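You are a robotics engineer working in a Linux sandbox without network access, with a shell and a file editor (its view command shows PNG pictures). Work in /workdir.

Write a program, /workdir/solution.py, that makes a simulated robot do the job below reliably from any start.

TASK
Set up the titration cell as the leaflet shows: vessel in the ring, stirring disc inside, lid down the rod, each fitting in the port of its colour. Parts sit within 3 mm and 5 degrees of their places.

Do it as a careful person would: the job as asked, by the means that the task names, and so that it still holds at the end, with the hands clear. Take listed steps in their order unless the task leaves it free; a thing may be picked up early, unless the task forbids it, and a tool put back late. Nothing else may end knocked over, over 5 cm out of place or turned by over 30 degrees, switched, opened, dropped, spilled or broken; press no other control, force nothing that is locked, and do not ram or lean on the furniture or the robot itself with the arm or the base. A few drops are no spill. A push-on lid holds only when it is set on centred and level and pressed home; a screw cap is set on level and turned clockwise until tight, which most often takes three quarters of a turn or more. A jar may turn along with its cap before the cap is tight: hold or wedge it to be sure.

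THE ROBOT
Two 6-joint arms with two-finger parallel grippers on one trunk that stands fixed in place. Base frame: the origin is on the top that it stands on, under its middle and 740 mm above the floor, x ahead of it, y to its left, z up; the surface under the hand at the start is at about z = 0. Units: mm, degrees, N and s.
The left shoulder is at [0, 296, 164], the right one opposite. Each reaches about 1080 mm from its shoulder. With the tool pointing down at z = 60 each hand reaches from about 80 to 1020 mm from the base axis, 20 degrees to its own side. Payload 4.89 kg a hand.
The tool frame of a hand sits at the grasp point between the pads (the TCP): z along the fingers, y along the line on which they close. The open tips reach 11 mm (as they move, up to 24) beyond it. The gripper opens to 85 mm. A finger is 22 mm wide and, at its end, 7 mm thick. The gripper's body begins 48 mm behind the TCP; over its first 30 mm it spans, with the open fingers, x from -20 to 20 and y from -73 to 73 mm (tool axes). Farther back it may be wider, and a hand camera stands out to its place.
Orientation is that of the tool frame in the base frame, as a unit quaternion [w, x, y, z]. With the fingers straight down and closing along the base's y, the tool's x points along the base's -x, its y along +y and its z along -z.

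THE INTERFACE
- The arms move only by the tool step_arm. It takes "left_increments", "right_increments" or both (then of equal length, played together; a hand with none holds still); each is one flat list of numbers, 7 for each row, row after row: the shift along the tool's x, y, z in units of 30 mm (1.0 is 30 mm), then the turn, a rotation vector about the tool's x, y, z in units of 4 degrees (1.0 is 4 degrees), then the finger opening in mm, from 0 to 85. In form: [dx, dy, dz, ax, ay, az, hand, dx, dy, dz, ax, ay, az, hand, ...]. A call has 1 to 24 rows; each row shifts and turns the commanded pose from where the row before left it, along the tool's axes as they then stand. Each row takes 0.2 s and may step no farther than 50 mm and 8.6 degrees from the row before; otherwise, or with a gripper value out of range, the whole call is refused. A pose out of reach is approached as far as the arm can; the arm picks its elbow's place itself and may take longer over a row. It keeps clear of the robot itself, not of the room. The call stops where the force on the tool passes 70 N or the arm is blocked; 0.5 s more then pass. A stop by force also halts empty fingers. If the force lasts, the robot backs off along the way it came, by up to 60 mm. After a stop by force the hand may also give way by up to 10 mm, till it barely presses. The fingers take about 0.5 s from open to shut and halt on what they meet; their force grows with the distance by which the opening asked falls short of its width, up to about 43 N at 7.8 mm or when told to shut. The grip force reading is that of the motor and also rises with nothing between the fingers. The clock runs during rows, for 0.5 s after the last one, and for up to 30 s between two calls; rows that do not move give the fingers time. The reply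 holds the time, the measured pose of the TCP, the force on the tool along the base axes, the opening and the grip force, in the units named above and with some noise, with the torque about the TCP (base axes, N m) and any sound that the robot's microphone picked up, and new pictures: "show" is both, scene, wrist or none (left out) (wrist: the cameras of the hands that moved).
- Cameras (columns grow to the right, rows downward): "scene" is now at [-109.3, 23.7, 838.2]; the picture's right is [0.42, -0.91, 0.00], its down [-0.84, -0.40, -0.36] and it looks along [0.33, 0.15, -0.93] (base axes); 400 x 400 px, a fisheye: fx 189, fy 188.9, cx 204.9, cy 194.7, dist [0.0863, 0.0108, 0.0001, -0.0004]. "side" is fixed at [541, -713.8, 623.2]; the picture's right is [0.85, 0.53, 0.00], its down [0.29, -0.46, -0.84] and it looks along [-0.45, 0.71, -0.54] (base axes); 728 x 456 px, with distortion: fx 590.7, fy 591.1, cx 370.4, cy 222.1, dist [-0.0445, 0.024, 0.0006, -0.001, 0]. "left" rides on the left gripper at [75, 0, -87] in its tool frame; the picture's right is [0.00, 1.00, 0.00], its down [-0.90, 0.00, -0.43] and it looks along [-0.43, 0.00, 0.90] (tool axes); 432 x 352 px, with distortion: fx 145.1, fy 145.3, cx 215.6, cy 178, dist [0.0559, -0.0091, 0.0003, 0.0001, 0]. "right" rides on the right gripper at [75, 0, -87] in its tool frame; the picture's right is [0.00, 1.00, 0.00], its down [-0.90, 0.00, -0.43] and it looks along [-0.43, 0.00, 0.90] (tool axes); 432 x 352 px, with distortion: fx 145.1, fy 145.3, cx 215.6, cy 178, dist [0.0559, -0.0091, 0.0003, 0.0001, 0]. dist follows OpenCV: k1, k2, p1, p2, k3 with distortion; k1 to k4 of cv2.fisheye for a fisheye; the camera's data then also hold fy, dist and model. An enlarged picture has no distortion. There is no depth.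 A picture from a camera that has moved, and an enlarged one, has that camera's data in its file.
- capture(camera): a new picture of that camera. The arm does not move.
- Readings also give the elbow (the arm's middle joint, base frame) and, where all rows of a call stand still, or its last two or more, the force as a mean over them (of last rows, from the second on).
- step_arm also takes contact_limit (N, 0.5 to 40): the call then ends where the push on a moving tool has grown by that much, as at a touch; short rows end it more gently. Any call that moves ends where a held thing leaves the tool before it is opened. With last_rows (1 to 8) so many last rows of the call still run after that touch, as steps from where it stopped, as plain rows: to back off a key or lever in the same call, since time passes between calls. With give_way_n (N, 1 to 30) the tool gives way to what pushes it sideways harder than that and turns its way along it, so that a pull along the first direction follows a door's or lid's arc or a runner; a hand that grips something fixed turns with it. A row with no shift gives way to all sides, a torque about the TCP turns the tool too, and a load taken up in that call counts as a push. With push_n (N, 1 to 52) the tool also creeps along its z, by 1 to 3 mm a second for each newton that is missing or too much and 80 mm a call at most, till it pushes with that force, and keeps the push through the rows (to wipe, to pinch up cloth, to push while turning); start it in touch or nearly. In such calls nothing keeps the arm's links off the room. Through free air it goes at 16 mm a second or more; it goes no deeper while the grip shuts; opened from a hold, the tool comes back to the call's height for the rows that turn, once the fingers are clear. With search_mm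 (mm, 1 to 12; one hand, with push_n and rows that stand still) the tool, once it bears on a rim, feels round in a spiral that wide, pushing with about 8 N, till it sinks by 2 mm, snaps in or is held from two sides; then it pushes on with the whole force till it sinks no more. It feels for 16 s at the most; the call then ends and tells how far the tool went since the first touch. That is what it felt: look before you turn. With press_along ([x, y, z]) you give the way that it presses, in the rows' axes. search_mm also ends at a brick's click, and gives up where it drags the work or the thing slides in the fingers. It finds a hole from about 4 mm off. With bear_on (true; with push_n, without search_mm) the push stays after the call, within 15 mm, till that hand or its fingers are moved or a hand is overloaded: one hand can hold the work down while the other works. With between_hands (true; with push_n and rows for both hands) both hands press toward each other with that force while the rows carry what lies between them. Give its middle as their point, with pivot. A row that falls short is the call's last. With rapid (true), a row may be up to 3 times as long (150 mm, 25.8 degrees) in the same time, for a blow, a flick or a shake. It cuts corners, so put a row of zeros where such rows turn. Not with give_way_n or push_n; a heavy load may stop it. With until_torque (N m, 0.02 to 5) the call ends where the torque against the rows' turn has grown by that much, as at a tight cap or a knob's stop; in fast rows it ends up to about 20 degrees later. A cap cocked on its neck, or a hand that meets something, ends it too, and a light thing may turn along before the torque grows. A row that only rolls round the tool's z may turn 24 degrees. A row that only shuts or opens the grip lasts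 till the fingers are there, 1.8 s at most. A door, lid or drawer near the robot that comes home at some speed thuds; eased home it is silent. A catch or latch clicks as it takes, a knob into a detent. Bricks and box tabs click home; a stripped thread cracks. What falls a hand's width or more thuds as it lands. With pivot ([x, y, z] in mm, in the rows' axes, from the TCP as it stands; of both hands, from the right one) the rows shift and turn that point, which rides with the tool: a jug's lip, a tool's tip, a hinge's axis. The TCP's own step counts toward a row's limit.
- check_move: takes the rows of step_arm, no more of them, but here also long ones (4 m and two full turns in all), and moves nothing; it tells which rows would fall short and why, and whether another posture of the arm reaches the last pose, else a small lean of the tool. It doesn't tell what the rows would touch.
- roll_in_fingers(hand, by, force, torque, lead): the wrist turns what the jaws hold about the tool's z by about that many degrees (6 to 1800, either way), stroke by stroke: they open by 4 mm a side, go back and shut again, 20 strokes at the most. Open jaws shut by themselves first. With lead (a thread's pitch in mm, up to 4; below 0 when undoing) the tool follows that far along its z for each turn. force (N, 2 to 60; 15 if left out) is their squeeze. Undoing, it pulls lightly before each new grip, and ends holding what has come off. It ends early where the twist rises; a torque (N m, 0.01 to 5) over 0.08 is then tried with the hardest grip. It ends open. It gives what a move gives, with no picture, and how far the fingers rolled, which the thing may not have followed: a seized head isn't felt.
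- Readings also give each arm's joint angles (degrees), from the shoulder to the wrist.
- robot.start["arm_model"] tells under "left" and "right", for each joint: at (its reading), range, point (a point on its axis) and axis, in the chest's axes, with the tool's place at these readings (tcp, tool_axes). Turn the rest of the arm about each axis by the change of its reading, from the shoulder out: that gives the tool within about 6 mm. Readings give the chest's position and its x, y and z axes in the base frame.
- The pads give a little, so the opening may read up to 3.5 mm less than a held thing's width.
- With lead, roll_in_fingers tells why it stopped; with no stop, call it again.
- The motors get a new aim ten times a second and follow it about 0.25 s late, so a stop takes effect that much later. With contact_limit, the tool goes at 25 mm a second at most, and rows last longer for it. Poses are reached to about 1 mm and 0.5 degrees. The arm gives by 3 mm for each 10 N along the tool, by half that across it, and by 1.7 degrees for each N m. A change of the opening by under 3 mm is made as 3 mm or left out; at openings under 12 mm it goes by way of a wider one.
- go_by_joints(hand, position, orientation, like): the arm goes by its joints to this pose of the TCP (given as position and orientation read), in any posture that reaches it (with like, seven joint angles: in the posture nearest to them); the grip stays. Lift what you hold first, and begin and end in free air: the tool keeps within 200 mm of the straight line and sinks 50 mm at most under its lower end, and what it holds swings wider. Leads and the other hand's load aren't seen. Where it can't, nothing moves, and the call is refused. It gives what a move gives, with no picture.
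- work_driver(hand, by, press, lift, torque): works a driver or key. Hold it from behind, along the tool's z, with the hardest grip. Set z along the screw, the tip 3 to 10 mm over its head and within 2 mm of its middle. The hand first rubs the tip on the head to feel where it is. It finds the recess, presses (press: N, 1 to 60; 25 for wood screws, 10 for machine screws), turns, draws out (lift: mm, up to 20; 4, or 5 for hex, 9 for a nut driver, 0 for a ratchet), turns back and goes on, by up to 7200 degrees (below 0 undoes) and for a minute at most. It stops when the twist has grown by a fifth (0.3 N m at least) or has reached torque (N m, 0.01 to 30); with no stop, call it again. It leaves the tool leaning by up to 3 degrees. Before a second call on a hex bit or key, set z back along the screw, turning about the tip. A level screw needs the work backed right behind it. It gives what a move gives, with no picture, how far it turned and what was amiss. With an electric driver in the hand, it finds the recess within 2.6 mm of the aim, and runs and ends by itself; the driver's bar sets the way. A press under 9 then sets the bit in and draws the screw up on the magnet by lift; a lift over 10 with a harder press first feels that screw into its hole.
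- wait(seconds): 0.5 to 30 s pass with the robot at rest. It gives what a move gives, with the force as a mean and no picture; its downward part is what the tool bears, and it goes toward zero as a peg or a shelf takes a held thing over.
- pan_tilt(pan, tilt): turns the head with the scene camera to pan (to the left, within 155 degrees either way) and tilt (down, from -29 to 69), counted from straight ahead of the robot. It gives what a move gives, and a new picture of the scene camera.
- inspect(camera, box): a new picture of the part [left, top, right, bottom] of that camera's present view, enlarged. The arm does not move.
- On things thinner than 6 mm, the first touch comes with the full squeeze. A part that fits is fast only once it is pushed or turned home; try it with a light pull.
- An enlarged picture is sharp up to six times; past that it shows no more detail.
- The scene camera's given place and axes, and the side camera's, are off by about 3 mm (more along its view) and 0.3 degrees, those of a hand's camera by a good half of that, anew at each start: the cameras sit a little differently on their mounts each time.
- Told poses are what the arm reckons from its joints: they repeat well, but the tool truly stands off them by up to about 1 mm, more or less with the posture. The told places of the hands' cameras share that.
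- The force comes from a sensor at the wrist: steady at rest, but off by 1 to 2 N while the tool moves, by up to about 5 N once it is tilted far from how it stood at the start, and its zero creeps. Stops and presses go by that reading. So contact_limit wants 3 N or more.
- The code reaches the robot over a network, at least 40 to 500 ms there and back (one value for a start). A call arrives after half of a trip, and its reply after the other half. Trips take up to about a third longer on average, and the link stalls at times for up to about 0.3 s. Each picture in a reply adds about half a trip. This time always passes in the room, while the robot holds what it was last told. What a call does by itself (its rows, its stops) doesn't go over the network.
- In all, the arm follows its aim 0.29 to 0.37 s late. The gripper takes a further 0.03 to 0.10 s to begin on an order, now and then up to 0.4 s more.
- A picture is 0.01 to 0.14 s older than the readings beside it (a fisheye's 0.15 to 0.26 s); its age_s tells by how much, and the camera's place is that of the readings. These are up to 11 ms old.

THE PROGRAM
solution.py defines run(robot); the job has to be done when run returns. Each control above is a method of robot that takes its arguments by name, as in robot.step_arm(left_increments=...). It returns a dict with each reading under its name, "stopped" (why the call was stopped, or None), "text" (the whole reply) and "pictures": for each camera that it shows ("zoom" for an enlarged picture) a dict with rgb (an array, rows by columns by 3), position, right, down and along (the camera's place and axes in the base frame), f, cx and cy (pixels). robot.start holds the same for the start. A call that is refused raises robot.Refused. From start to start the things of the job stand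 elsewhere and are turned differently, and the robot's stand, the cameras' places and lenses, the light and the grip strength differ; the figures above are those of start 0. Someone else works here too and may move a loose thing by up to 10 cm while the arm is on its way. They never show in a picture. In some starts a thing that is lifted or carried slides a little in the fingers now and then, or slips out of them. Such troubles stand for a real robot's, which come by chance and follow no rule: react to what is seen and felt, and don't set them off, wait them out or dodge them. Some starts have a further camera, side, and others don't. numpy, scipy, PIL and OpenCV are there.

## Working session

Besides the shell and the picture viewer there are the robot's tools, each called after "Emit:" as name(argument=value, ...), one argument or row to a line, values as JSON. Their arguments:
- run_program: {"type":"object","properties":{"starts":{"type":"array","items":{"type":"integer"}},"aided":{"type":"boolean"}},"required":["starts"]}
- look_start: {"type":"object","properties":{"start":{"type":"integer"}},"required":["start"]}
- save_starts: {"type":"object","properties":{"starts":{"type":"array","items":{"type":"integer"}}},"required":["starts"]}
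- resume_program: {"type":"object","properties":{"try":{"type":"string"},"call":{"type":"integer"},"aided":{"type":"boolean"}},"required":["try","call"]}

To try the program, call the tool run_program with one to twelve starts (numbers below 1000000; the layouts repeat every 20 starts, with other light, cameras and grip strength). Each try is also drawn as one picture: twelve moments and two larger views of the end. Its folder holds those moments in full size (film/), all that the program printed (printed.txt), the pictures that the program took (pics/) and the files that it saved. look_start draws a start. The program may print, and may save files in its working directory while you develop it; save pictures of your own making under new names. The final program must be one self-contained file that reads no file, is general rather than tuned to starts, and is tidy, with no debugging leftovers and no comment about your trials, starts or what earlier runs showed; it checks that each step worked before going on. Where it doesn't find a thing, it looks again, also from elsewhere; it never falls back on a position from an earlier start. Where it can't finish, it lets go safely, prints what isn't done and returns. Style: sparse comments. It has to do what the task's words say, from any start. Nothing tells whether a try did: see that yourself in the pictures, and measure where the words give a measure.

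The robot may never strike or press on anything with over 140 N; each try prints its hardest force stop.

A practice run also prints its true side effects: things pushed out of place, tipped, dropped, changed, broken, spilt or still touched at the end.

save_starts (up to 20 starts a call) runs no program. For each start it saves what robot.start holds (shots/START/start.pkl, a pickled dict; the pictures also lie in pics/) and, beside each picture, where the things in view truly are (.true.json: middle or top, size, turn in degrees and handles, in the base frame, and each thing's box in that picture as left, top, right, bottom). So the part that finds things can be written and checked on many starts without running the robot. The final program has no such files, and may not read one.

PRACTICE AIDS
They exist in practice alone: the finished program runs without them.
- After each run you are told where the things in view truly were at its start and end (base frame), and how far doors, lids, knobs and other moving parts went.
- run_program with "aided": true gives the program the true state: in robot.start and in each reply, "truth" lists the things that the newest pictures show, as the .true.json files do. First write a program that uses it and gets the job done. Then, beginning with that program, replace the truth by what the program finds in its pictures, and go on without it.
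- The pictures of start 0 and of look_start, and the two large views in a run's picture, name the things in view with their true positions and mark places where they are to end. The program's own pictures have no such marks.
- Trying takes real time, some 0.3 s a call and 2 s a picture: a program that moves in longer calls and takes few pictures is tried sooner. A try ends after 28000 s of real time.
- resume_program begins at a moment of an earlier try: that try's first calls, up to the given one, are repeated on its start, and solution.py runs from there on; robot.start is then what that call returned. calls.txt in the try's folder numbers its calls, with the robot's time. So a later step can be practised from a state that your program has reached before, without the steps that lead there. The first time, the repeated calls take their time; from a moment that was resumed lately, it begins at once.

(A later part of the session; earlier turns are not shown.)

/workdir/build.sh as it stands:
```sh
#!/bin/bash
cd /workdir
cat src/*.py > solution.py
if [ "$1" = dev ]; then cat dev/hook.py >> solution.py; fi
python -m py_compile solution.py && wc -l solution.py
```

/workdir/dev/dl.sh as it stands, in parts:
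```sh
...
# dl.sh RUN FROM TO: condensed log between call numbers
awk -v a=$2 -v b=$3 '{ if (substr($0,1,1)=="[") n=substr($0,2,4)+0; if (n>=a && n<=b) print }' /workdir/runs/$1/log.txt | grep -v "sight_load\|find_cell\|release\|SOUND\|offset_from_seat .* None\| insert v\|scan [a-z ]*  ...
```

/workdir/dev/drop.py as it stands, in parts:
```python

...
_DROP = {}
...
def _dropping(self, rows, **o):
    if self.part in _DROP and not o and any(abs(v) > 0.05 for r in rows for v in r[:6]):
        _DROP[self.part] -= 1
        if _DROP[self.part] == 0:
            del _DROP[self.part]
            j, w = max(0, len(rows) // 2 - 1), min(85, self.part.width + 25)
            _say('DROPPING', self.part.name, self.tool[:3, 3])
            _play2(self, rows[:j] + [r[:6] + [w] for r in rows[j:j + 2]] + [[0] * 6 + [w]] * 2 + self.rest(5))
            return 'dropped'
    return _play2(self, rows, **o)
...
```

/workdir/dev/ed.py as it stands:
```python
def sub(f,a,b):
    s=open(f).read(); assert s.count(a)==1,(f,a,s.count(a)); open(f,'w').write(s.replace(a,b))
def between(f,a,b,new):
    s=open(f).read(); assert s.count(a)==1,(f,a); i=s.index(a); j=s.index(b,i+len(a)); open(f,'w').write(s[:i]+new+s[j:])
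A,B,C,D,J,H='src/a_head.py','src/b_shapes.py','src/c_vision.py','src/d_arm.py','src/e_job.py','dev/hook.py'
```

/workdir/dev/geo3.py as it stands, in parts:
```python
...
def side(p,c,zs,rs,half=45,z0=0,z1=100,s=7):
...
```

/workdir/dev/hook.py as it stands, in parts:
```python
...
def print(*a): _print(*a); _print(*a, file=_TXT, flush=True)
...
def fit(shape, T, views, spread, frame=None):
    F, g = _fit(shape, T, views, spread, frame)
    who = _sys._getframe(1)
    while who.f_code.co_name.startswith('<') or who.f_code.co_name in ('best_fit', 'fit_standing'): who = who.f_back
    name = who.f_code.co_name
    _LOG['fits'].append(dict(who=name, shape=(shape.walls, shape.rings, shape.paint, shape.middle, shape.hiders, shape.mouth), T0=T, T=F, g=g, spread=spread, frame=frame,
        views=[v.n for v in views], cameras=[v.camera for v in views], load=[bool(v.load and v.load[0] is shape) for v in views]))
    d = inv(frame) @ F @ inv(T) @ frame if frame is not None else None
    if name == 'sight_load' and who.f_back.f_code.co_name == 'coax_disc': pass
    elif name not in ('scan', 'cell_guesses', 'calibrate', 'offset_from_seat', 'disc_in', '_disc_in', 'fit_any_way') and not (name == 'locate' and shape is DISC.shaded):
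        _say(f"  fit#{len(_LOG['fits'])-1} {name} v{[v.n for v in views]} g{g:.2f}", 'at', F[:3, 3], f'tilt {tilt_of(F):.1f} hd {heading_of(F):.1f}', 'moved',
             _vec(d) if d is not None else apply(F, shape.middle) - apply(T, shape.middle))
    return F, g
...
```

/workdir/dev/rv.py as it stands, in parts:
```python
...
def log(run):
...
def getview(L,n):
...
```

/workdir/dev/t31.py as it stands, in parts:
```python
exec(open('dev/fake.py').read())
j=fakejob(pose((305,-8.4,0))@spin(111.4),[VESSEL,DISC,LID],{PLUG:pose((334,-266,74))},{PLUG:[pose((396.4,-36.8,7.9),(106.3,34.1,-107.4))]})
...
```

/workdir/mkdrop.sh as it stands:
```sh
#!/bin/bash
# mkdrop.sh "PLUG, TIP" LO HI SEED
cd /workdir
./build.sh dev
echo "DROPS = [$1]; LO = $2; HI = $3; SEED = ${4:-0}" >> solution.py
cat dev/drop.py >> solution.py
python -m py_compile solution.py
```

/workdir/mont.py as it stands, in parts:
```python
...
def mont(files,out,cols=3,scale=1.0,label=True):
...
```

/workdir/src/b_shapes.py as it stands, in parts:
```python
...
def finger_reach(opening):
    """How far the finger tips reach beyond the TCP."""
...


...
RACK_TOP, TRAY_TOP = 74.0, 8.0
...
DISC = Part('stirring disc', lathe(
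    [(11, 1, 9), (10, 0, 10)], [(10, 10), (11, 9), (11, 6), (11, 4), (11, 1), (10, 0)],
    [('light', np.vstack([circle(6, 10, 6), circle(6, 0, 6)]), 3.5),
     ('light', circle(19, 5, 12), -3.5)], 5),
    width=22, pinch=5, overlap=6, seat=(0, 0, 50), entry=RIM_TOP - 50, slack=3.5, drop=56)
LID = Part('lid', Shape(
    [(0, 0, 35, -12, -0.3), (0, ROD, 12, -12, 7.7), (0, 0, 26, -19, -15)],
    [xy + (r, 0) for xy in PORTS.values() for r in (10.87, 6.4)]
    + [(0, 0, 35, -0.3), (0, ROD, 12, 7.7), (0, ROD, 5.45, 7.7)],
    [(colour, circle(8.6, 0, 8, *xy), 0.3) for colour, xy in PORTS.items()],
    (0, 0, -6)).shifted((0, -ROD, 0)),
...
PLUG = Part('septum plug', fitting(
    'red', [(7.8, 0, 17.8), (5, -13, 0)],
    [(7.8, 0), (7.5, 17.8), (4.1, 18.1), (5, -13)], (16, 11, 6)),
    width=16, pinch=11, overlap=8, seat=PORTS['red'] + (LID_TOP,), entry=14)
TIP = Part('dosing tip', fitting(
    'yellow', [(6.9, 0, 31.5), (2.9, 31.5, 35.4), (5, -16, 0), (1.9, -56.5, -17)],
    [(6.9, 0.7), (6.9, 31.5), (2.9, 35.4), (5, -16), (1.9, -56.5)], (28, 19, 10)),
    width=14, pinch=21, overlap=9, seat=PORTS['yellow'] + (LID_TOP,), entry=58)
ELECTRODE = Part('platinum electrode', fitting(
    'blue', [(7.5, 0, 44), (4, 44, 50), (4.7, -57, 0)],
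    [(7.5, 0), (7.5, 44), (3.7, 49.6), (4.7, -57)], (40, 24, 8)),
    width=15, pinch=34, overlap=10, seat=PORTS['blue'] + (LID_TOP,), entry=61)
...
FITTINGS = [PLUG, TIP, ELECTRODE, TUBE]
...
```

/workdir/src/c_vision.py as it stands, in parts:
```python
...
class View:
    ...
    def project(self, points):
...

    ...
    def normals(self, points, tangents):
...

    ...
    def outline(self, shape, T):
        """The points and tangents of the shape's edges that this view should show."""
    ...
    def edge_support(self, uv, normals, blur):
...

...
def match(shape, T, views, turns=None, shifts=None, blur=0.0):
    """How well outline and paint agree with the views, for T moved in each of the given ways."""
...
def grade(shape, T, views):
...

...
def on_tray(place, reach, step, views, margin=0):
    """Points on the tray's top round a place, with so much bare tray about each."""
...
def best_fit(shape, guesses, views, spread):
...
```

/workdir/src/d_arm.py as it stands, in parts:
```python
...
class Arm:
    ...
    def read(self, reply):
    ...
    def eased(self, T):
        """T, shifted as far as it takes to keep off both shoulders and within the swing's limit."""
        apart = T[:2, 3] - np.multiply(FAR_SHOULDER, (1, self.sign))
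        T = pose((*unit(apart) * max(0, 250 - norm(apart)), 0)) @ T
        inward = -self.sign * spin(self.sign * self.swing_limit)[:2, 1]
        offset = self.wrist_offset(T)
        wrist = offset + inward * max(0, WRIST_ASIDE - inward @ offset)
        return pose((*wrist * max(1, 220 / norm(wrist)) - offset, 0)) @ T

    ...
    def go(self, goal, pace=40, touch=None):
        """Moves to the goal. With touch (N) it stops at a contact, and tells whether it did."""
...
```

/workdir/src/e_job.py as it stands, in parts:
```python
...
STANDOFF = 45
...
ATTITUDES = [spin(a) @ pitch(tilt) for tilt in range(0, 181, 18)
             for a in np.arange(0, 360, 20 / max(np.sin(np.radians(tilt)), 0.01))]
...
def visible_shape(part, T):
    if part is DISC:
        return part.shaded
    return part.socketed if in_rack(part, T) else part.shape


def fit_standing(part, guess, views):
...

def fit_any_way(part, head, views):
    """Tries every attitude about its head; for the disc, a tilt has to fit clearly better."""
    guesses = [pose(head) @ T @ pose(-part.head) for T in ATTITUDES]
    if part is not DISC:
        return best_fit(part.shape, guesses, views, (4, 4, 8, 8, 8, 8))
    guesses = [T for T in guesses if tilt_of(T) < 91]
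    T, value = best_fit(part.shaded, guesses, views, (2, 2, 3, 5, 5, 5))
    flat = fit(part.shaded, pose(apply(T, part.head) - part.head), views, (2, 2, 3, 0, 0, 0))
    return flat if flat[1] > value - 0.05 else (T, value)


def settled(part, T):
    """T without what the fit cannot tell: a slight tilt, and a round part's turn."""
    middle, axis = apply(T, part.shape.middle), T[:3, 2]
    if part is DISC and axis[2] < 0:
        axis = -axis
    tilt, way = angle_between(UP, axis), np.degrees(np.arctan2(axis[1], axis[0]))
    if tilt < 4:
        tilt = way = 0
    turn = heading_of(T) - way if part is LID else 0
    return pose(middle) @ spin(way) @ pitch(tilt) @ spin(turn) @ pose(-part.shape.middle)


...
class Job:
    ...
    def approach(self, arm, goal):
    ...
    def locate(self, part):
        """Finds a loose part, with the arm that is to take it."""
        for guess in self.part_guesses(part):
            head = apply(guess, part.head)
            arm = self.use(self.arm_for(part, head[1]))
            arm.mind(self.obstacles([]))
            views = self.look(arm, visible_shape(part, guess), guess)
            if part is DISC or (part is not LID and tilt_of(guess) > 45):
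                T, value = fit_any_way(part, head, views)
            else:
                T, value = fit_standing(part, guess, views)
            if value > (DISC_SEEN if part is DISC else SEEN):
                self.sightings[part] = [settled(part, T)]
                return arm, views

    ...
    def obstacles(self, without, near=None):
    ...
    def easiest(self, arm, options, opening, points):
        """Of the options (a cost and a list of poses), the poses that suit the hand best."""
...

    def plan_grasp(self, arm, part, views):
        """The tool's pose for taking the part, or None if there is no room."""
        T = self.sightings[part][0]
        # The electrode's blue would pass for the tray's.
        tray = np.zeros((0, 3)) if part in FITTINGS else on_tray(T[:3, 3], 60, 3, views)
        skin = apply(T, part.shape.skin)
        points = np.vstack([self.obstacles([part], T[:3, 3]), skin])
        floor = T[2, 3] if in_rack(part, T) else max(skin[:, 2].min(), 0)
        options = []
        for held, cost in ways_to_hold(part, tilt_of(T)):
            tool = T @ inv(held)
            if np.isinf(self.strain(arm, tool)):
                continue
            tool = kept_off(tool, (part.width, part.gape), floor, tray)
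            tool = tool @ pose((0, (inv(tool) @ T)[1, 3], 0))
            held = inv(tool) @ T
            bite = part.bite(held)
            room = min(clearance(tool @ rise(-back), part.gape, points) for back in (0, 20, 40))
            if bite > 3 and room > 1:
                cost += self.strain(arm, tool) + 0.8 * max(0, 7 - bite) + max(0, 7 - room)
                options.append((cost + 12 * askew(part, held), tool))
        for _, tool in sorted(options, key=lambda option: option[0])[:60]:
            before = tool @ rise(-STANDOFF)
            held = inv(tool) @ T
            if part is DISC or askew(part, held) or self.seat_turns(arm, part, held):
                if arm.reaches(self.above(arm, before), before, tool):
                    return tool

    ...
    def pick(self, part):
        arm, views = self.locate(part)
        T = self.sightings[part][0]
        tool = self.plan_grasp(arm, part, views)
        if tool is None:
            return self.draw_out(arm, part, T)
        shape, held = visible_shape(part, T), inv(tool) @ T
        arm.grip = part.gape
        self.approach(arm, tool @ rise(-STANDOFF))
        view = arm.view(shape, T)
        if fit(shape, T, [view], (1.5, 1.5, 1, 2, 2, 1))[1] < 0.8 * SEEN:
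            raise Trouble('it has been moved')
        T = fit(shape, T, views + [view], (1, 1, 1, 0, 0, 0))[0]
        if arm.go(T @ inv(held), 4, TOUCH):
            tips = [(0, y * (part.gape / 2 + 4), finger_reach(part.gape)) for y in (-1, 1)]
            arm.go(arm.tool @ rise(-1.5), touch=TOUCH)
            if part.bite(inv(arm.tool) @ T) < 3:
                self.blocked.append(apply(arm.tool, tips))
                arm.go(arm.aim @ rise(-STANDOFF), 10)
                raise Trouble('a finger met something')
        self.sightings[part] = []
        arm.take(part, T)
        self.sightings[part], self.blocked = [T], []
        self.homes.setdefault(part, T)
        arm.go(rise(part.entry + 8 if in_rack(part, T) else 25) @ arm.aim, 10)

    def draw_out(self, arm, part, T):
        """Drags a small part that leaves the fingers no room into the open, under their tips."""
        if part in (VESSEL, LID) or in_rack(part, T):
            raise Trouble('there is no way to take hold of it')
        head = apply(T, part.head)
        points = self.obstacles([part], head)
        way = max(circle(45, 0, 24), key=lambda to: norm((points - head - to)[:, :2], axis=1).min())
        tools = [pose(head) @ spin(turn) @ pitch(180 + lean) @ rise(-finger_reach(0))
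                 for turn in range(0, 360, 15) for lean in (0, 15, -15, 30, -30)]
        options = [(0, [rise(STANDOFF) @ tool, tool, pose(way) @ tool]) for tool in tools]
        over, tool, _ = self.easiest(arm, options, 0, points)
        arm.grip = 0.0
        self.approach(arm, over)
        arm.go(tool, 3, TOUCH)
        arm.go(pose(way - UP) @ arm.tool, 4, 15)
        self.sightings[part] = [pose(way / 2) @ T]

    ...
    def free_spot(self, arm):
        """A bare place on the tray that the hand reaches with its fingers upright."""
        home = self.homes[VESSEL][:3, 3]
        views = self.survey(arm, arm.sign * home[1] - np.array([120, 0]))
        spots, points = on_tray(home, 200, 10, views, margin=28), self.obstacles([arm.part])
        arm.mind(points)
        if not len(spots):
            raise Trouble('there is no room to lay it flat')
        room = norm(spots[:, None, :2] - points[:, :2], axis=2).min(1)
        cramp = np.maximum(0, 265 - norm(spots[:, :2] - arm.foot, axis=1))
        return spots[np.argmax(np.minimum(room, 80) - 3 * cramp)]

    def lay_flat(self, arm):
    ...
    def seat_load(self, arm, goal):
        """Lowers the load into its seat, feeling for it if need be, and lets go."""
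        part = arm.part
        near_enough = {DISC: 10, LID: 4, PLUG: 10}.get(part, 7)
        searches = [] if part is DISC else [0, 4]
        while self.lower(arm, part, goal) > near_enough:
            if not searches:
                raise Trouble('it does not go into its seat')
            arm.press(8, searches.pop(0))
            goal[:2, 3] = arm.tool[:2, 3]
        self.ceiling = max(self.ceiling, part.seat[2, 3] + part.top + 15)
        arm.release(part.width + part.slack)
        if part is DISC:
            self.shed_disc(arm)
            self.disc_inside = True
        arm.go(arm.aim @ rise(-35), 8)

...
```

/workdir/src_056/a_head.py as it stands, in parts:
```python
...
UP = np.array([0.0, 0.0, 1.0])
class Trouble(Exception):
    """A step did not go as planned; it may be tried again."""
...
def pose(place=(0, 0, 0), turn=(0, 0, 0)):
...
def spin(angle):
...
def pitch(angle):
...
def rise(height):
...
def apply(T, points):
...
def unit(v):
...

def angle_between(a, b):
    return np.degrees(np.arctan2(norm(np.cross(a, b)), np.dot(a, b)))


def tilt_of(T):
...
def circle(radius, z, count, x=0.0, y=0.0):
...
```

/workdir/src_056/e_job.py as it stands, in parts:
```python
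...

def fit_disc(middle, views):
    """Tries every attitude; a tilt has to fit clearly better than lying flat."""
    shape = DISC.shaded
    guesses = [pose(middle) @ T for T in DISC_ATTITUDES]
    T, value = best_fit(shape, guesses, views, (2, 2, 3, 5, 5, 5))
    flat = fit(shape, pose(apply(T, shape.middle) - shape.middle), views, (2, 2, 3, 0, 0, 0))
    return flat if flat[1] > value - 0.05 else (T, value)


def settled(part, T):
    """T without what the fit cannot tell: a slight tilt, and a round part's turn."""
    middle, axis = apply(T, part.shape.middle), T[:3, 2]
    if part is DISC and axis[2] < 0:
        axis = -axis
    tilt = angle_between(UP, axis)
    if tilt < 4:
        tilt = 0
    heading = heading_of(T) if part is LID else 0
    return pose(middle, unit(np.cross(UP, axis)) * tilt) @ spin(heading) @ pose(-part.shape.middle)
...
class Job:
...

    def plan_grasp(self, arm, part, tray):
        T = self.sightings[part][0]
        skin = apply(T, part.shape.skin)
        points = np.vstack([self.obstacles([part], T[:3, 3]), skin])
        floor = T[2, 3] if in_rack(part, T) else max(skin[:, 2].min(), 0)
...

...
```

View /workdir/v/a.png

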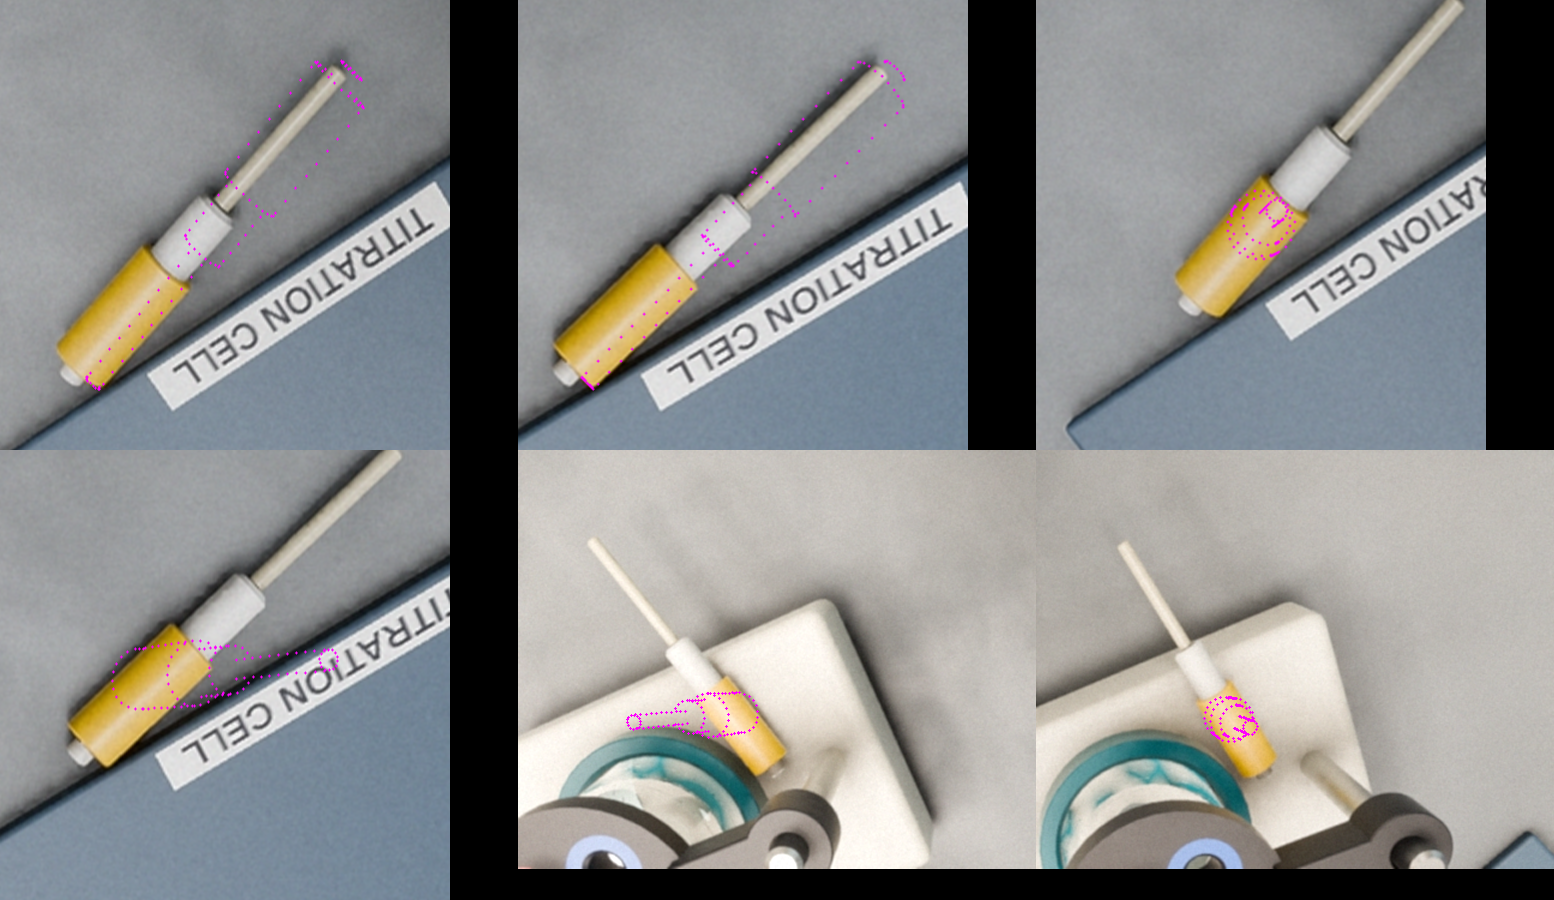

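```bash
cd /workdir && cat > dev/t32.py <<'EOF'
exec(open('dev/fake.py').read())
L=log('059_start64'); V=[getview(L,n) for n in (102,103)]
F=sorted([f for f in L['fits'] if f['views']==[102,103]],key=lambda f:-f['g'])
ims=[]
for f in (F[0],F[2]):
    T=f['T']; print(match(TIP.shape,T,V),[grade(TIP.shape,T,[v]) for v in V])
    for v in V:
        im=cv2.resize(v.raw[...,::-1],None,fx=3,fy=3,interpolation=cv2.INTER_CUBIC)
        P,t=v.outline(TIP.shape,T); uv=v.project(P); e=v.edge_support(uv[None],v.normals(P,t),0)[0]
        for u,s in zip((uv+.5)*3-.5,e): cv2.circle(im,(int(u[0]),int(u[1])),2,(0,255,0) if s>.5 else (0,165,255) if s>.15 else (0,0,255),-1)
        ims.append(cv2.getRectSubPix(im,(500,600),tuple(((uv.min(0)+uv.max(0))/2*3))))
mont(ims,'v/a.png',4)
EOF
python dev/t32.py
```

```text
(array([0.48]), array([1.18])) [0.5116041300403671, 0.44503015415040315]
(array([0.47]), array([0.99])) [0.5948132425216812, 0.34502687457920495]
```

View /workdir/v/a.png

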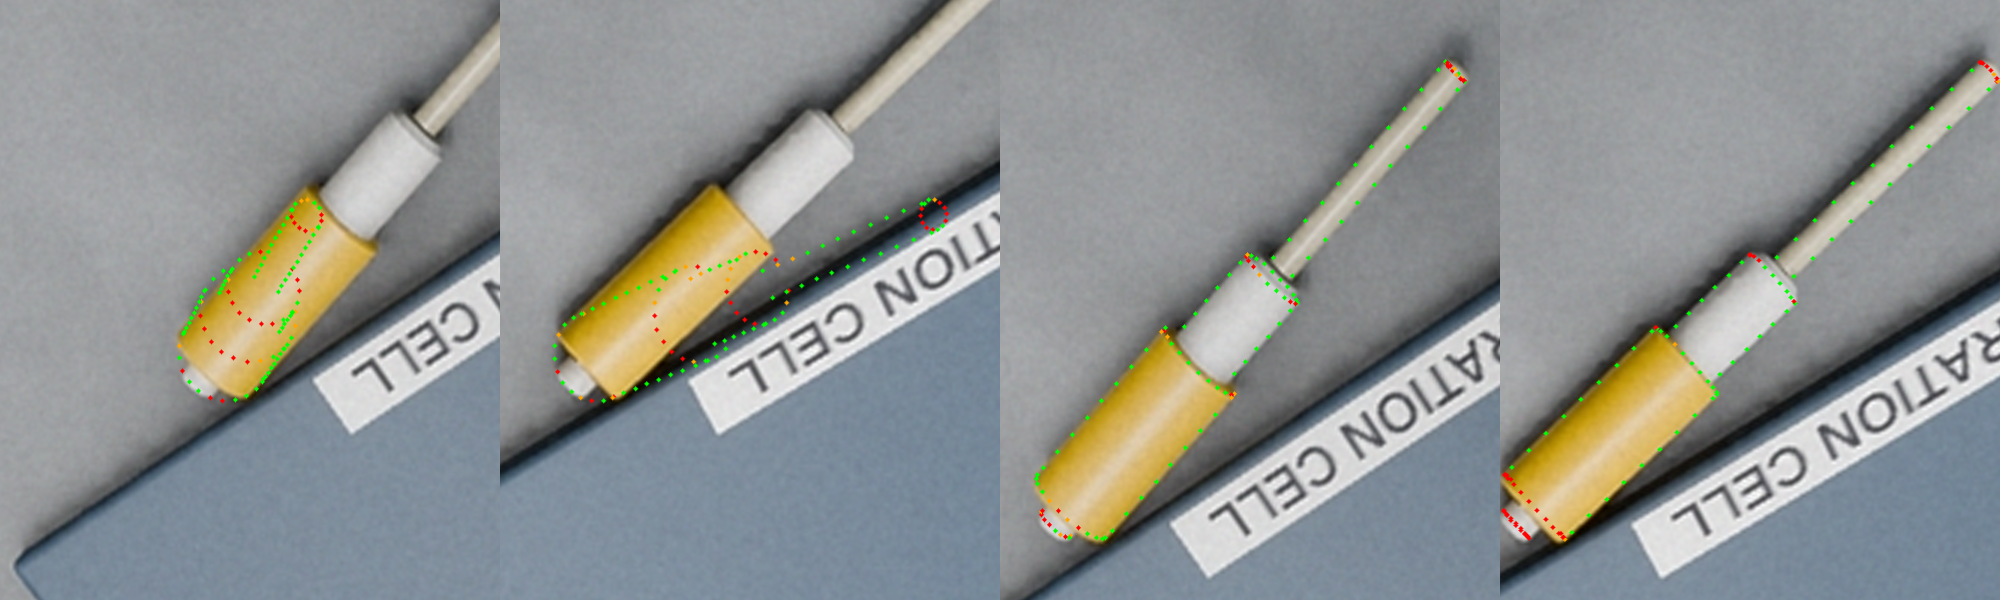

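```bash
cd /workdir && python - <<'EOF'
exec(open('dev/ed.py').read())
between(J,'def fit_any_way(','def settled(','''def fit_disc(middle, views):
    """Tries every attitude; a tilt has to fit clearly better than lying flat."""
    guesses = [pose(middle) @ T @ pose(-DISC.head) for T in ATTITUDES if tilt_of(T) < 91]
    T, value = best_fit(DISC.shaded, guesses, views, (2, 2, 3, 5, 5, 5))
    flat = fit(DISC.shaded, pose(apply(T, DISC.head) - DISC.head), views, (2, 2, 3, 0, 0, 0))
    return flat if flat[1] > value - 0.05 else (T, value)


def fit_fallen(part, head, views):
    """The same for a part that has fallen, and most likely lies on its side."""
    guesses = [pose(head) @ T @ pose(-part.head) for T in ATTITUDES]
    lying = [T for T in guesses if abs(tilt_of(T) - 90) < 1]
    flat = best_fit(part.shape, lying, views, (5, 5, 8, 0, 0, 8))
    T, value = best_fit(part.shape, guesses, views, (4, 4, 8, 8, 8, 8))
    return flat if flat[1] > value - 0.1 else (T, value)


''')
sub(J,'''            if part is DISC or (part is not LID and tilt_of(guess) > 45):
                T, value = fit_any_way(part, head, views)
''','''            if part is DISC:
                T, value = fit_disc(head, views)
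            elif part is not LID and tilt_of(guess) > 45:
                T, value = fit_fallen(part, head, views)
''')
sub(D,"return pose((*wrist * max(1, 220 / norm(wrist)) - offset, 0)) @ T","return pose((*unit(wrist) * np.clip(norm(wrist), 220, 780) - offset, 0)) @ T")
sub(D,'''"""T, shifted as far as it takes to keep off both shoulders and within the swing's limit."""''','''"""T, shifted to keep off both shoulders and within the arm's swing and reach."""''')
sub(J,"arm.sign * home[1] - np.array([120, 0]))","arm.sign * (home[1] - np.array([120, 0])))")
sub(J,'''        cramp = np.maximum(0, 265 - norm(spots[:, :2] - arm.foot, axis=1))
        return spots[np.argmax(np.minimum(room, 80) - 3 * cramp)]
''','''        away = norm(spots[:, :2] - arm.foot, axis=1)
        return spots[np.argmax(np.minimum(room, 80) - 3 * np.abs(away - np.clip(away, 265, 740)))]
''')
between(J,'''        head = apply(T, part.head)
        points = self.obstacles([part], head)''','''        arm.grip = 0.0
        self.approach(arm, over)''','''        spots = apply(T, [part.head] if part is DISC else [part.head, -8 * UP])
        points = self.obstacles([part], spots[0])
        way = max(circle(45, 0, 24), key=lambda to: norm(points - spots[0] - to, axis=1).min())
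        tools = [pose(spot) @ spin(turn) @ pitch(180 + lean) @ rise(-finger_reach(0))
                 for spot in spots for turn in range(0, 360, 15) for lean in (0, 15, -15, 30, -30)]
        options = [(0, [rise(STANDOFF) @ tool, tool, pose(way) @ tool]) for tool in tools]
        over, tool, _ = self.easiest(arm, options, 0, points)
''')
sub(H,"'fit_any_way')","'fit_disc', 'fit_fallen')")
EOF
./mkdrop.sh "PLUG, TIP, ELECTRODE, TUBE" 3 6 1; awk 'length>100{print FILENAME": "FNR}' src/*.py
```

```text
1569 solution.py
```

Emit:
run_program(
  starts=[64,65,67],
  aided=true,
)

```text
start 64: the program ran to its end; ended at 1140 s after 606 calls; force stops 0; side effects: none; picture: runs/060_start64/film.png
truly, at the start (base frame, mm): titration stand middle [293.0, -14.0, 80.0], turned 111.0 degrees; titration vessel middle [372.0, 364.0, 48.0], turned 126.0 degrees; stirring disc middle [299.0, 312.0, 13.0], turned -75.0 degrees; cell lid middle [342.0, 246.0, 22.0], turned -57.0 degrees; septum plug middle [334.0, -266.0, 76.0], turned -113.0 degrees; dosing tip middle [367.0, -189.0, 61.0], turned -113.0 degrees; platinum electrode middle [317.0, -304.0, 69.0], turned -113.0 degrees; drying tube middle [351.0, -227.0, 102.0], turned -113.0 degrees; titration cell leaflet middle [592.0, -44.0, 133.0], turned -85.0 degrees; lens wipe box middle [640.0, -460.0, 35.0], turned -97.0 degrees; cell parts holder middle [351.0, 264.0, 4.0], turned -75.0 degrees; fitting holder middle [339.0, -245.0, 37.0], turned -113.0 degrees
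truly, at the end (base frame, mm): titration stand middle [293.0, -14.0, 80.0], turned 111.0 degrees; titration vessel middle [306.0, -9.0, 86.0], turned 71.0 degrees; stirring disc middle [306.0, -8.0, 55.0], turned -115.0 degrees; cell lid middle [286.0, -16.0, 133.0], turned 110.0 degrees; septum plug middle [322.0, -17.0, 140.0], turned -54.0 degrees; dosing tip middle [288.0, 135.0, 7.0], turned 97.0 degrees; platinum electrode middle [317.0, -304.0, 69.0], turned -113.0 degrees; drying tube middle [351.0, -227.0, 102.0], turned -113.0 degrees; lens wipe box middle [640.0, -460.0, 35.0], turned -97.0 degrees
lid: it slipped out of the fingers
septum plug: it slipped out of the fingers
dosing tip: it slipped out of the fingers
dosing tip: a finger met something
Not done: dosing tip, platinum electrode, drying tube
views 178 cpu 232

start 65: the program ran to its end; ended at 899 s after 561 calls; force stops 0; side effects: none; picture: runs/060_start65/film.png
truly, at the start (base frame, mm): titration stand middle [346.0, 31.0, 80.0], turned 68.0 degrees; titration vessel middle [367.0, 351.0, 48.0], turned 57.0 degrees; stirring disc middle [274.0, 314.0, 13.0], turned -87.0 degrees; cell lid middle [279.0, 185.0, 22.0], turned -29.0 degrees; septum plug middle [297.0, -268.0, 76.0], turned -82.0 degrees; dosing tip middle [285.0, -185.0, 61.0], turned -82.0 degrees; platinum electrode middle [303.0, -310.0, 69.0], turned -82.0 degrees; drying tube middle [291.0, -227.0, 102.0], turned -82.0 degrees; titration cell leaflet middle [619.0, 14.0, 133.0], turned -91.0 degrees; fitting holder middle [290.0, -248.0, 37.0], turned -82.0 degrees; lens wipe box middle [640.0, -460.0, 35.0], turned -97.0 degrees; cell parts holder middle [315.0, 256.0, 4.0],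 turned -87.0 degrees
truly, at the end (base frame, mm): titration stand middle [346.0, 31.0, 80.0], turned 68.0 degrees; titration vessel middle [359.0, 26.0, 86.0], turned 5.0 degrees; stirring disc middle [358.0, 26.0, 55.0], turned -120.0 degrees; cell lid middle [339.0, 34.0, 133.0], turned 68.0 degrees; septum plug middle [366.0, 10.0, 140.0], turned -178.0 degrees; dosing tip middle [375.0, 33.0, 125.0], turned -8.0 degrees; platinum electrode middle [343.0, 20.0, 133.0], turned 99.0 degrees; drying tube middle [352.0, 43.0, 166.0], turned -7.0 degrees; lens wipe box middle [640.0, -460.0, 35.0], turned -97.0 degrees
septum plug: it slipped out of the fingers
dosing tip: it slipped out of the fingers
platinum electrode: it slipped out of the fingers
drying tube: it slipped out of the fingers
The cell is set up.
views 171 cpu 102

start 67: the program ran to its end; ended at 1588 s after 831 calls; force stops 0; side effects: tc plug is still touched; picture: runs/060_start67/film.png
truly, at the start (base frame, mm): titration stand middle [307.0, -170.0, 80.0], turned 106.0 degrees; titration vessel middle [303.0, 218.0, 48.0], turned -102.0 degrees; stirring disc middle [239.0, 232.0, 13.0], turned -102.0 degrees; cell lid middle [294.0, 101.0, 22.0], turned 114.0 degrees; septum plug middle [307.0, -420.0, 76.0], turned -95.0 degrees; dosing tip middle [314.0, -336.0, 61.0], turned -95.0 degrees; platinum electrode middle [303.0, -462.0, 69.0], turned -95.0 degrees; drying tube middle [310.0, -378.0, 102.0], turned -95.0 degrees; titration cell leaflet middle [534.0, -131.0, 133.0], turned -85.0 degrees; cell parts holder middle [263.0, 165.0, 4.0], turned -102.0 degrees; lens wipe box middle [590.0, -610.0, 35.0], turned -97.0 degrees
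truly, at the end (base frame, mm): titration stand middle [307.0, -170.0, 80.0], turned 106.0 degrees; titration vessel middle [320.0, -166.0, 86.0], turned -131.0 degrees; stirring disc middle [321.0, -167.0, 55.0], turned -123.0 degrees; cell lid middle [307.0, -383.0, 164.0], turned 20.0 degrees; septum plug middle [307.0, -419.0, 168.0], turned -90.0 degrees; dosing tip middle [314.0, -336.0, 61.0], turned -95.0 degrees; platinum electrode middle [303.0, -462.0, 69.0], turned -95.0 degrees; drying tube middle [311.0, -378.0, 102.0], turned -95.0 degrees; fitting holder middle [305.0, -398.0, 37.0], turned -95.0 degrees; lens wipe box middle [590.0, -610.0, 35.0], turned -97.0 degrees; titration cell leaflet middle [534.0, -131.0, 133.0], turned -85.0 degrees; label tape roll middle [590.0, 390.0, 10.0], turned -90.0 degrees
septum plug: the right arm did not get where it was going
septum plug: the stand is not to be found
septum plug: the stand is not to be found
septum plug: the stand is not to be found
septum plug: the stand is not to be found
septum plug: the stand is not to be found
septum plug: the stand is not to be found
septum plug: the stand is not to be found
septum plug: the stand is not to be found
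septum plug: the stand is not to be found
septum plug: the stand is not to be found
septum plug: the stand is not to be found
septum plug: the stand is not to be found
septum plug: the stand is not to be found
septum plug: the stand is not to be found
septum plug: the stand is not to be found
septum plug: the stand is not to be found
septum plug: the stand is not to be found
septum plug: the stand is not to be found
something is in the way
Not done: septum plug, dosing tip, platinum electrode, drying tube
views 381 cpu 345
```

```bash
cd /workdir && grep -n DROPPING runs/060_start6[47]/log.txt; grep -B8 -A2 "^lid: it slipped" runs/060_start64/log.txt | cut -c1-150; echo; awk '/DROPPING dosing/{f=1} f' runs/060_start64/log.txt | grep -v "sight_load\|find_cell\|release\|SOUND\|offset_from_seat .* None\| insert v\|scan [a-z ]* False\|locate v\|pick v" | sed -E 's/ \([0-9.]+s\)$//; s/the force on the tool changed by as m[a-z]*/TOUCH/; s/ +/ /g; s/stopped in row [0-9]+ \((right|left) hand\)://' | cut -c1-140 | head -40; echo ======; grep -B22 -A6 -m1 "^septum plug: the right" runs/060_start67/log.txt | sed -E 's/ \([0-9.]+s\)$//; s/ +/ /g' | cut -c1-170
```

```text
runs/060_start64/log.txt:101:[195   290] DROPPING septum plug [ 332.4 -266.2  214.7]
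runs/060_start64/log.txt:169:[313   475] DROPPING dosing tip [230.7  22.7 267.7]
runs/060_start67/log.txt:88:[177   336] DROPPING septum plug [ 337.  -174.1  164. ]
[104   158]   fit#130 pick v[33] g0.83 at [380.1 270.2  26.7] tilt 0.3 hd -56.6 moved [-0.1 -0.1  0.8]
[104   158]   fit#131 pick v[31, 32, 33] g0.87 at [380.1 270.3  26.4] tilt 0.0 hd -56.6 moved [-0.1 -0.1  0.3]
[107   164] take lid opening 23.9 held [   0.     0.    12.2 -127.2  127.4   -0. ] (0.0s)
[108   166]       truth cell lid HAND [44.8  0.3 16.9] -57.0 0
[109   167]       truth cell lid HAND [ 12.9   0.8 135.6] -77.0 0
[109   167] play stopped in row 5 (left hand): the held thing left the tool; the comman {} at [379.2 270.4 157.6] F [0.0, 0.4, -0.2] (0.0s)
[110   168]       truth cell lid base [368. 264.  22.] -77.0 0
[110   168] release 42 -> 42.3 (0.0s)
lid: it slipped out of the fingers
[115   173]   fit#132 find_cell v[34, 35] g0.85 at [305.7  -9.5  -0. ] tilt 0.0 hd 110.6 moved [-0.1 -0.1 -0. ]
[115   173] offset_from_seat lid None g0.85 #134 (0.5s)

[313 475] DROPPING dosing tip [230.7 22.7 267.7]
[314 478] truth dosing tip HAND [-86.3 -1.8 261. ] 97.0 90
[315 480] truth dosing tip base [287. 134. 7.] 97.0 90
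dosing tip: it slipped out of the fingers
[335 500] scan dosing tip True [297.2 136. 8. ] g0.00 [489.2 49. 15. ] g0.00 [ 333.2 -230. 85. ] g0.00
[340 507] locate dosing tip [299.5 134.6 6.9 -5.4 89.9 5.4] g0.54 #654
[341 507] plan_grasp dosing tip bite 20.5 tool [320.4 137.1 26.2] tilt 0 lean 90 roll 34 swing -27/60
[346 527] play  TOUCH {'contact_limit': 5} at [320.5 137. 31.8] F [-0.3, 0.1, 1.3]
dosing tip: a finger met something
[357 540] locate dosing tip [299.6 134.3 6. -5.5 89.9 5.5] g0.52 #797
[357 540] plan_grasp NONE
[358 540] easiest [247.1 127.5 29.8] tilt 0 roll 5
[362 561] play  TOUCH {'contact_limit': 5} at [292.3 132.9 36.9] F [-0.2, 0.2, 1.1]
[372 574] locate dosing tip [299.5 135.4 7.7 -6.1 89.9 6.1] g0.58 #938
[372 574] plan_grasp NONE
[373 574] easiest [247. 128.4 31.4] tilt 0 roll 5
[377 596] play  TOUCH {'contact_limit': 5} at [290.8 133.9 37.4] F [-0.4, 0.0, 0.4]
[387 610] locate dosing tip [299.5 134.9 4.9 -6.1 89.9 6.1] g0.52 #1079
[387 610] plan_grasp NONE
[388 610] easiest [247. 127.9 28.6] tilt 0 roll 5
[392 631] play  TOUCH {'contact_limit': 5} at [291.6 133.5 37. ] F [-0.1, -0.3, 0.3]
[402 645] locate dosing tip [299.6 135.1 7.2 -6.1 89.8 6.1] g0.59 #1220
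[402 645] plan_grasp NONE
[403 645] easiest [247.1 128.2 30.9] tilt 0 roll 5
[407 667] play  TOUCH {'contact_limit': 5} at [291.6 134.4 37.5] F [-0.1, 0.4, 0.1]
[417 681] locate dosing tip [299.7 135.3 6.4 -6.1 89.9 6.1] g0.57 #1361
[417 681] plan_grasp NONE
[418 681] easiest [247.1 128.4 30.1] tilt 0 roll 5
[422 702] play  TOUCH {'contact_limit': 5} at [291.5 133.8 37.4] F [0.1, 0.2, 1.0]
[432 716] locate dosing tip [299.5 135.1 6.2 -6. 89.9 6. ] g0.55 #1502
[432 716] plan_grasp NONE
[433 716] easiest [246.9 128.2 29.9] tilt 0 roll 5
[437 739] play  TOUCH {'contact_limit': 5} at [292.3 133.8 37.4] F [-0.1, -0.2, 1.0]
[447 752] locate dosing tip [299.7 135.3 6.7 -6. 89.9 6. ] g0.54 #1643
[447 752] plan_grasp NONE
[448 752] easiest [247.1 128.4 30.4] tilt 0 roll 5
[452 774] play  TOUCH {'contact_limit': 5} at [291.3 133.4 37.2] F [-0.3, -0.3, 0.5]
[462 788] locate dosing tip [299.7 135.2 7.4 -5.9 89.9 5.9] g0.56 #1784
[462 788] plan_grasp NONE
[463 788] easiest [247.1 128.3 31.1] tilt 0 roll 5
======
[142 275] calibrate right [1.38, 0.08, 1.49, 0.04, -0.09, -0.02] cell [ 320.3 -165.7 0. -0. -0. 105.7]
[150 288] scan septum plug False [ 306.5 -420.5 74.2] g0.90
[150 288] scan dosing tip False [ 313.5 -336.8 74.2] g0.80 [ 309.3 -377.8 74. ] g0.45
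[150 288] scan platinum electrode False [ 302.9 -462.9 73.8] g0.82
[150 288] scan drying tube False [ 310.4 -378.5 74.7] g0.68
[154 295] fit#162 locate v[49, 50] g0.92 at [ 306.6 -420.1 73.3] tilt 0.5 hd 0.0 moved [ 0.3 0.4 -0.9]
[154 295] locate septum plug [ 306.7 -420.1 73.3 0. 0. 0. ] g0.92 #162
[155 295] plan_grasp septum plug bite 13.5 tool [ 306.7 -420.1 100.3] tilt 0 lean 0 roll 42 swing 33/60
[158 303] fit#163 pick v[51] g0.93 at [ 306.9 -419.7 73.8] tilt 0.6 hd 0.0 moved [0.2 0.3 0.4]
[158 303] fit#164 pick v[49, 50, 51] g0.92 at [ 306.9 -420.1 73.3] tilt 0.0 hd -0.0 moved [ 0.2 0. -0. ]
[161 311] take septum plug opening 15.5 held [ 0.2 0. 26.8 -109.6 -142.7 0. ]
[162 312] truth septum plug HAND [ 0.1 0.1 24. ] -95.0 0
[165 316] fit#165 sight_load v[52] g0.86 at [ 306.8 -419.7 188.6] tilt 0.1 hd -0.0 moved [ 0. -0. 0.2 -0. 0.1 -0. ]
[165 316] fit#166 sight_load v[52] g0.86 at [ 306.8 -419.5 188.8] tilt 0.3 hd 0.0 moved [-0.1 -0. 0.3 -0. 0.3 0. ]
[165 316] fit#167 sight_load v[52] g0.86 at [ 306.7 -419.4 189. ] tilt 0.2 hd 0.0 moved [-0.3 -0. 0.6 -0. 0.2 0. ]
[169 323] fit#168 find_cell v[53, 54] g0.87 at [ 320.3 -165.8 0. ] tilt 0.0 hd 105.6 moved [-0. -0.1 0. ]
[173 328] fit#169 sight_load v[55] g0.63 at [ 336.1 -174.9 159. ] tilt 0.3 hd 90.6 moved [0. 0. 0.2 0. 0. 0. ]
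[173 328] fit#170 sight_load v[55] g0.64 at [ 336. -175. 159.2] tilt 0.3 hd 90.6 moved [-0.1 0. 0.4 0. 0.1 -0. ]
[173 328] fit#171 sight_load v[55] g0.64 at [ 335.3 -175.2 160.2] tilt 0.2 hd 90.6 moved [-0.8 0. 1.4 0. -0.3 -0. ]
[174 328] fit#172 insert v[56] g0.88 at [ 320.2 -165.7 -0. ] tilt 0.0 hd 105.7 moved [-0. 0.1 -0. ]
[174 328] fit#173 insert v[56] g0.88 at [ 320.2 -165.7 -0. ] tilt 0.0 hd 105.7 moved [-0. 0.1 -0. ]
[177 336] DROPPING septum plug [ 337. -174.1 164. ]
septum plug: the right arm did not get where it was going
[179 341] truth cell lid base [ 300. -172. 183.] 106.0 0
[181 342] fit#174 sight_load v[57] g0.40 at [ 335.6 -174.6 187.8] tilt 0.2 hd 90.6 moved [-0.2 0. 0. -0. -0. -0. ]
[181 342] fit#175 sight_load v[57] g0.39 at [ 336.2 -174.4 187.9] tilt 2.4 hd 90.6 moved [-0.1 0. 0.1 -0. -2.5 -0. ]
[181 342] fit#176 sight_load v[57] g0.45 at [ 334.7 -174.8 190.2] tilt 3.5 hd 90.6 moved [-1.9 0. 2.4 -0. -3.6 -0. ]
[182 345] truth cell lid base [317. -90. 182.] 108.0 0
[184 348] truth cell lid base [ 354. -205. 183.] 108.0 0
```

```bash
cd /workdir && python - <<'EOF'
exec(open('dev/ed.py').read())
sub(J,'''    def plan_grasp(self, arm, part, views):
        """The tool's pose for taking the part, or None if there is no room."""
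        T = self.sightings[part][0]
        # The electrode's blue would pass for the tray's.
        tray = np.zeros((0, 3)) if part in FITTINGS else on_tray(T[:3, 3], 60, 3, views)
''','''    def plan_grasp(self, arm, part, tray):
        """The tool's pose for taking the part, or None if there is no room."""
        T = self.sightings[part][0]
''')
sub(J,'''        tool = self.plan_grasp(arm, part, views)
        if tool is None:
            return self.draw_out(arm, part, T)
''','''        tray = on_tray(T[:3, 3], 60, 3, views)
        if part is ELECTRODE:   # its own blue passes for the tray's
            tray = tray[distances(tray, apply(T, part.shape.skin)) > 6]
        tool = self.plan_grasp(arm, part, tray)
        if tool is None:
            return self.draw_out(arm, part, T, tray)
''')
sub(J,"def draw_out(self, arm, part, T):","def draw_out(self, arm, part, T, tray):")
sub(J,'''        way = max(circle(45, 0, 24), key=lambda to: norm(points - spots[0] - to, axis=1).min())
''','''        shunned = np.vstack([points, tray]) if spots[0, 2] < TRAY_TOP + 3 else points
        ways = circle(45, 0, 24)
        way = ways[distances(spots[0] + ways, shunned).argmax()]
''')
sub(J,'''        arm.go(pose(way - UP) @ arm.tool, 4, 15)
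''','''        pressed = rise(-1.5) @ arm.tool
        arm.go(pressed, touch=15)
        arm.go(pose(way) @ pressed, 4, 15)
''')
sub(J,"room = norm(spots[:, None, :2] - points[:, :2], axis=2).min(1)","room = distances(spots[:, :2], points[:, :2])")
sub(A,'''def angle_between(''','''def distances(points, others):
    """From each point to the nearest of the others."""
    return norm(points[:, None] - others, axis=2).min(1)


def angle_between(''')
sub(J,'''            if not searches:
                raise Trouble('it does not go into its seat')
''','''            if not searches and part is PLUG:
                break   # lifted again, a wedged plug would take the lid along
            if not searches:
                raise Trouble('it does not go into its seat')
''')
s=open('dev/drop.py').read().replace("if self.part in _DROP and not o and","if self.part in _DROP and not o and self.grip == 0 and _sys._getframe(2).f_code.co_name != 'press' and")
open('dev/drop.py','w').write(s)
EOF
./mkdrop.sh "PLUG, TIP, ELECTRODE, TUBE" 3 6 1; awk 'length>100{print FILENAME": "FNR}' src/*.py
```

```text
1581 solution.py
```

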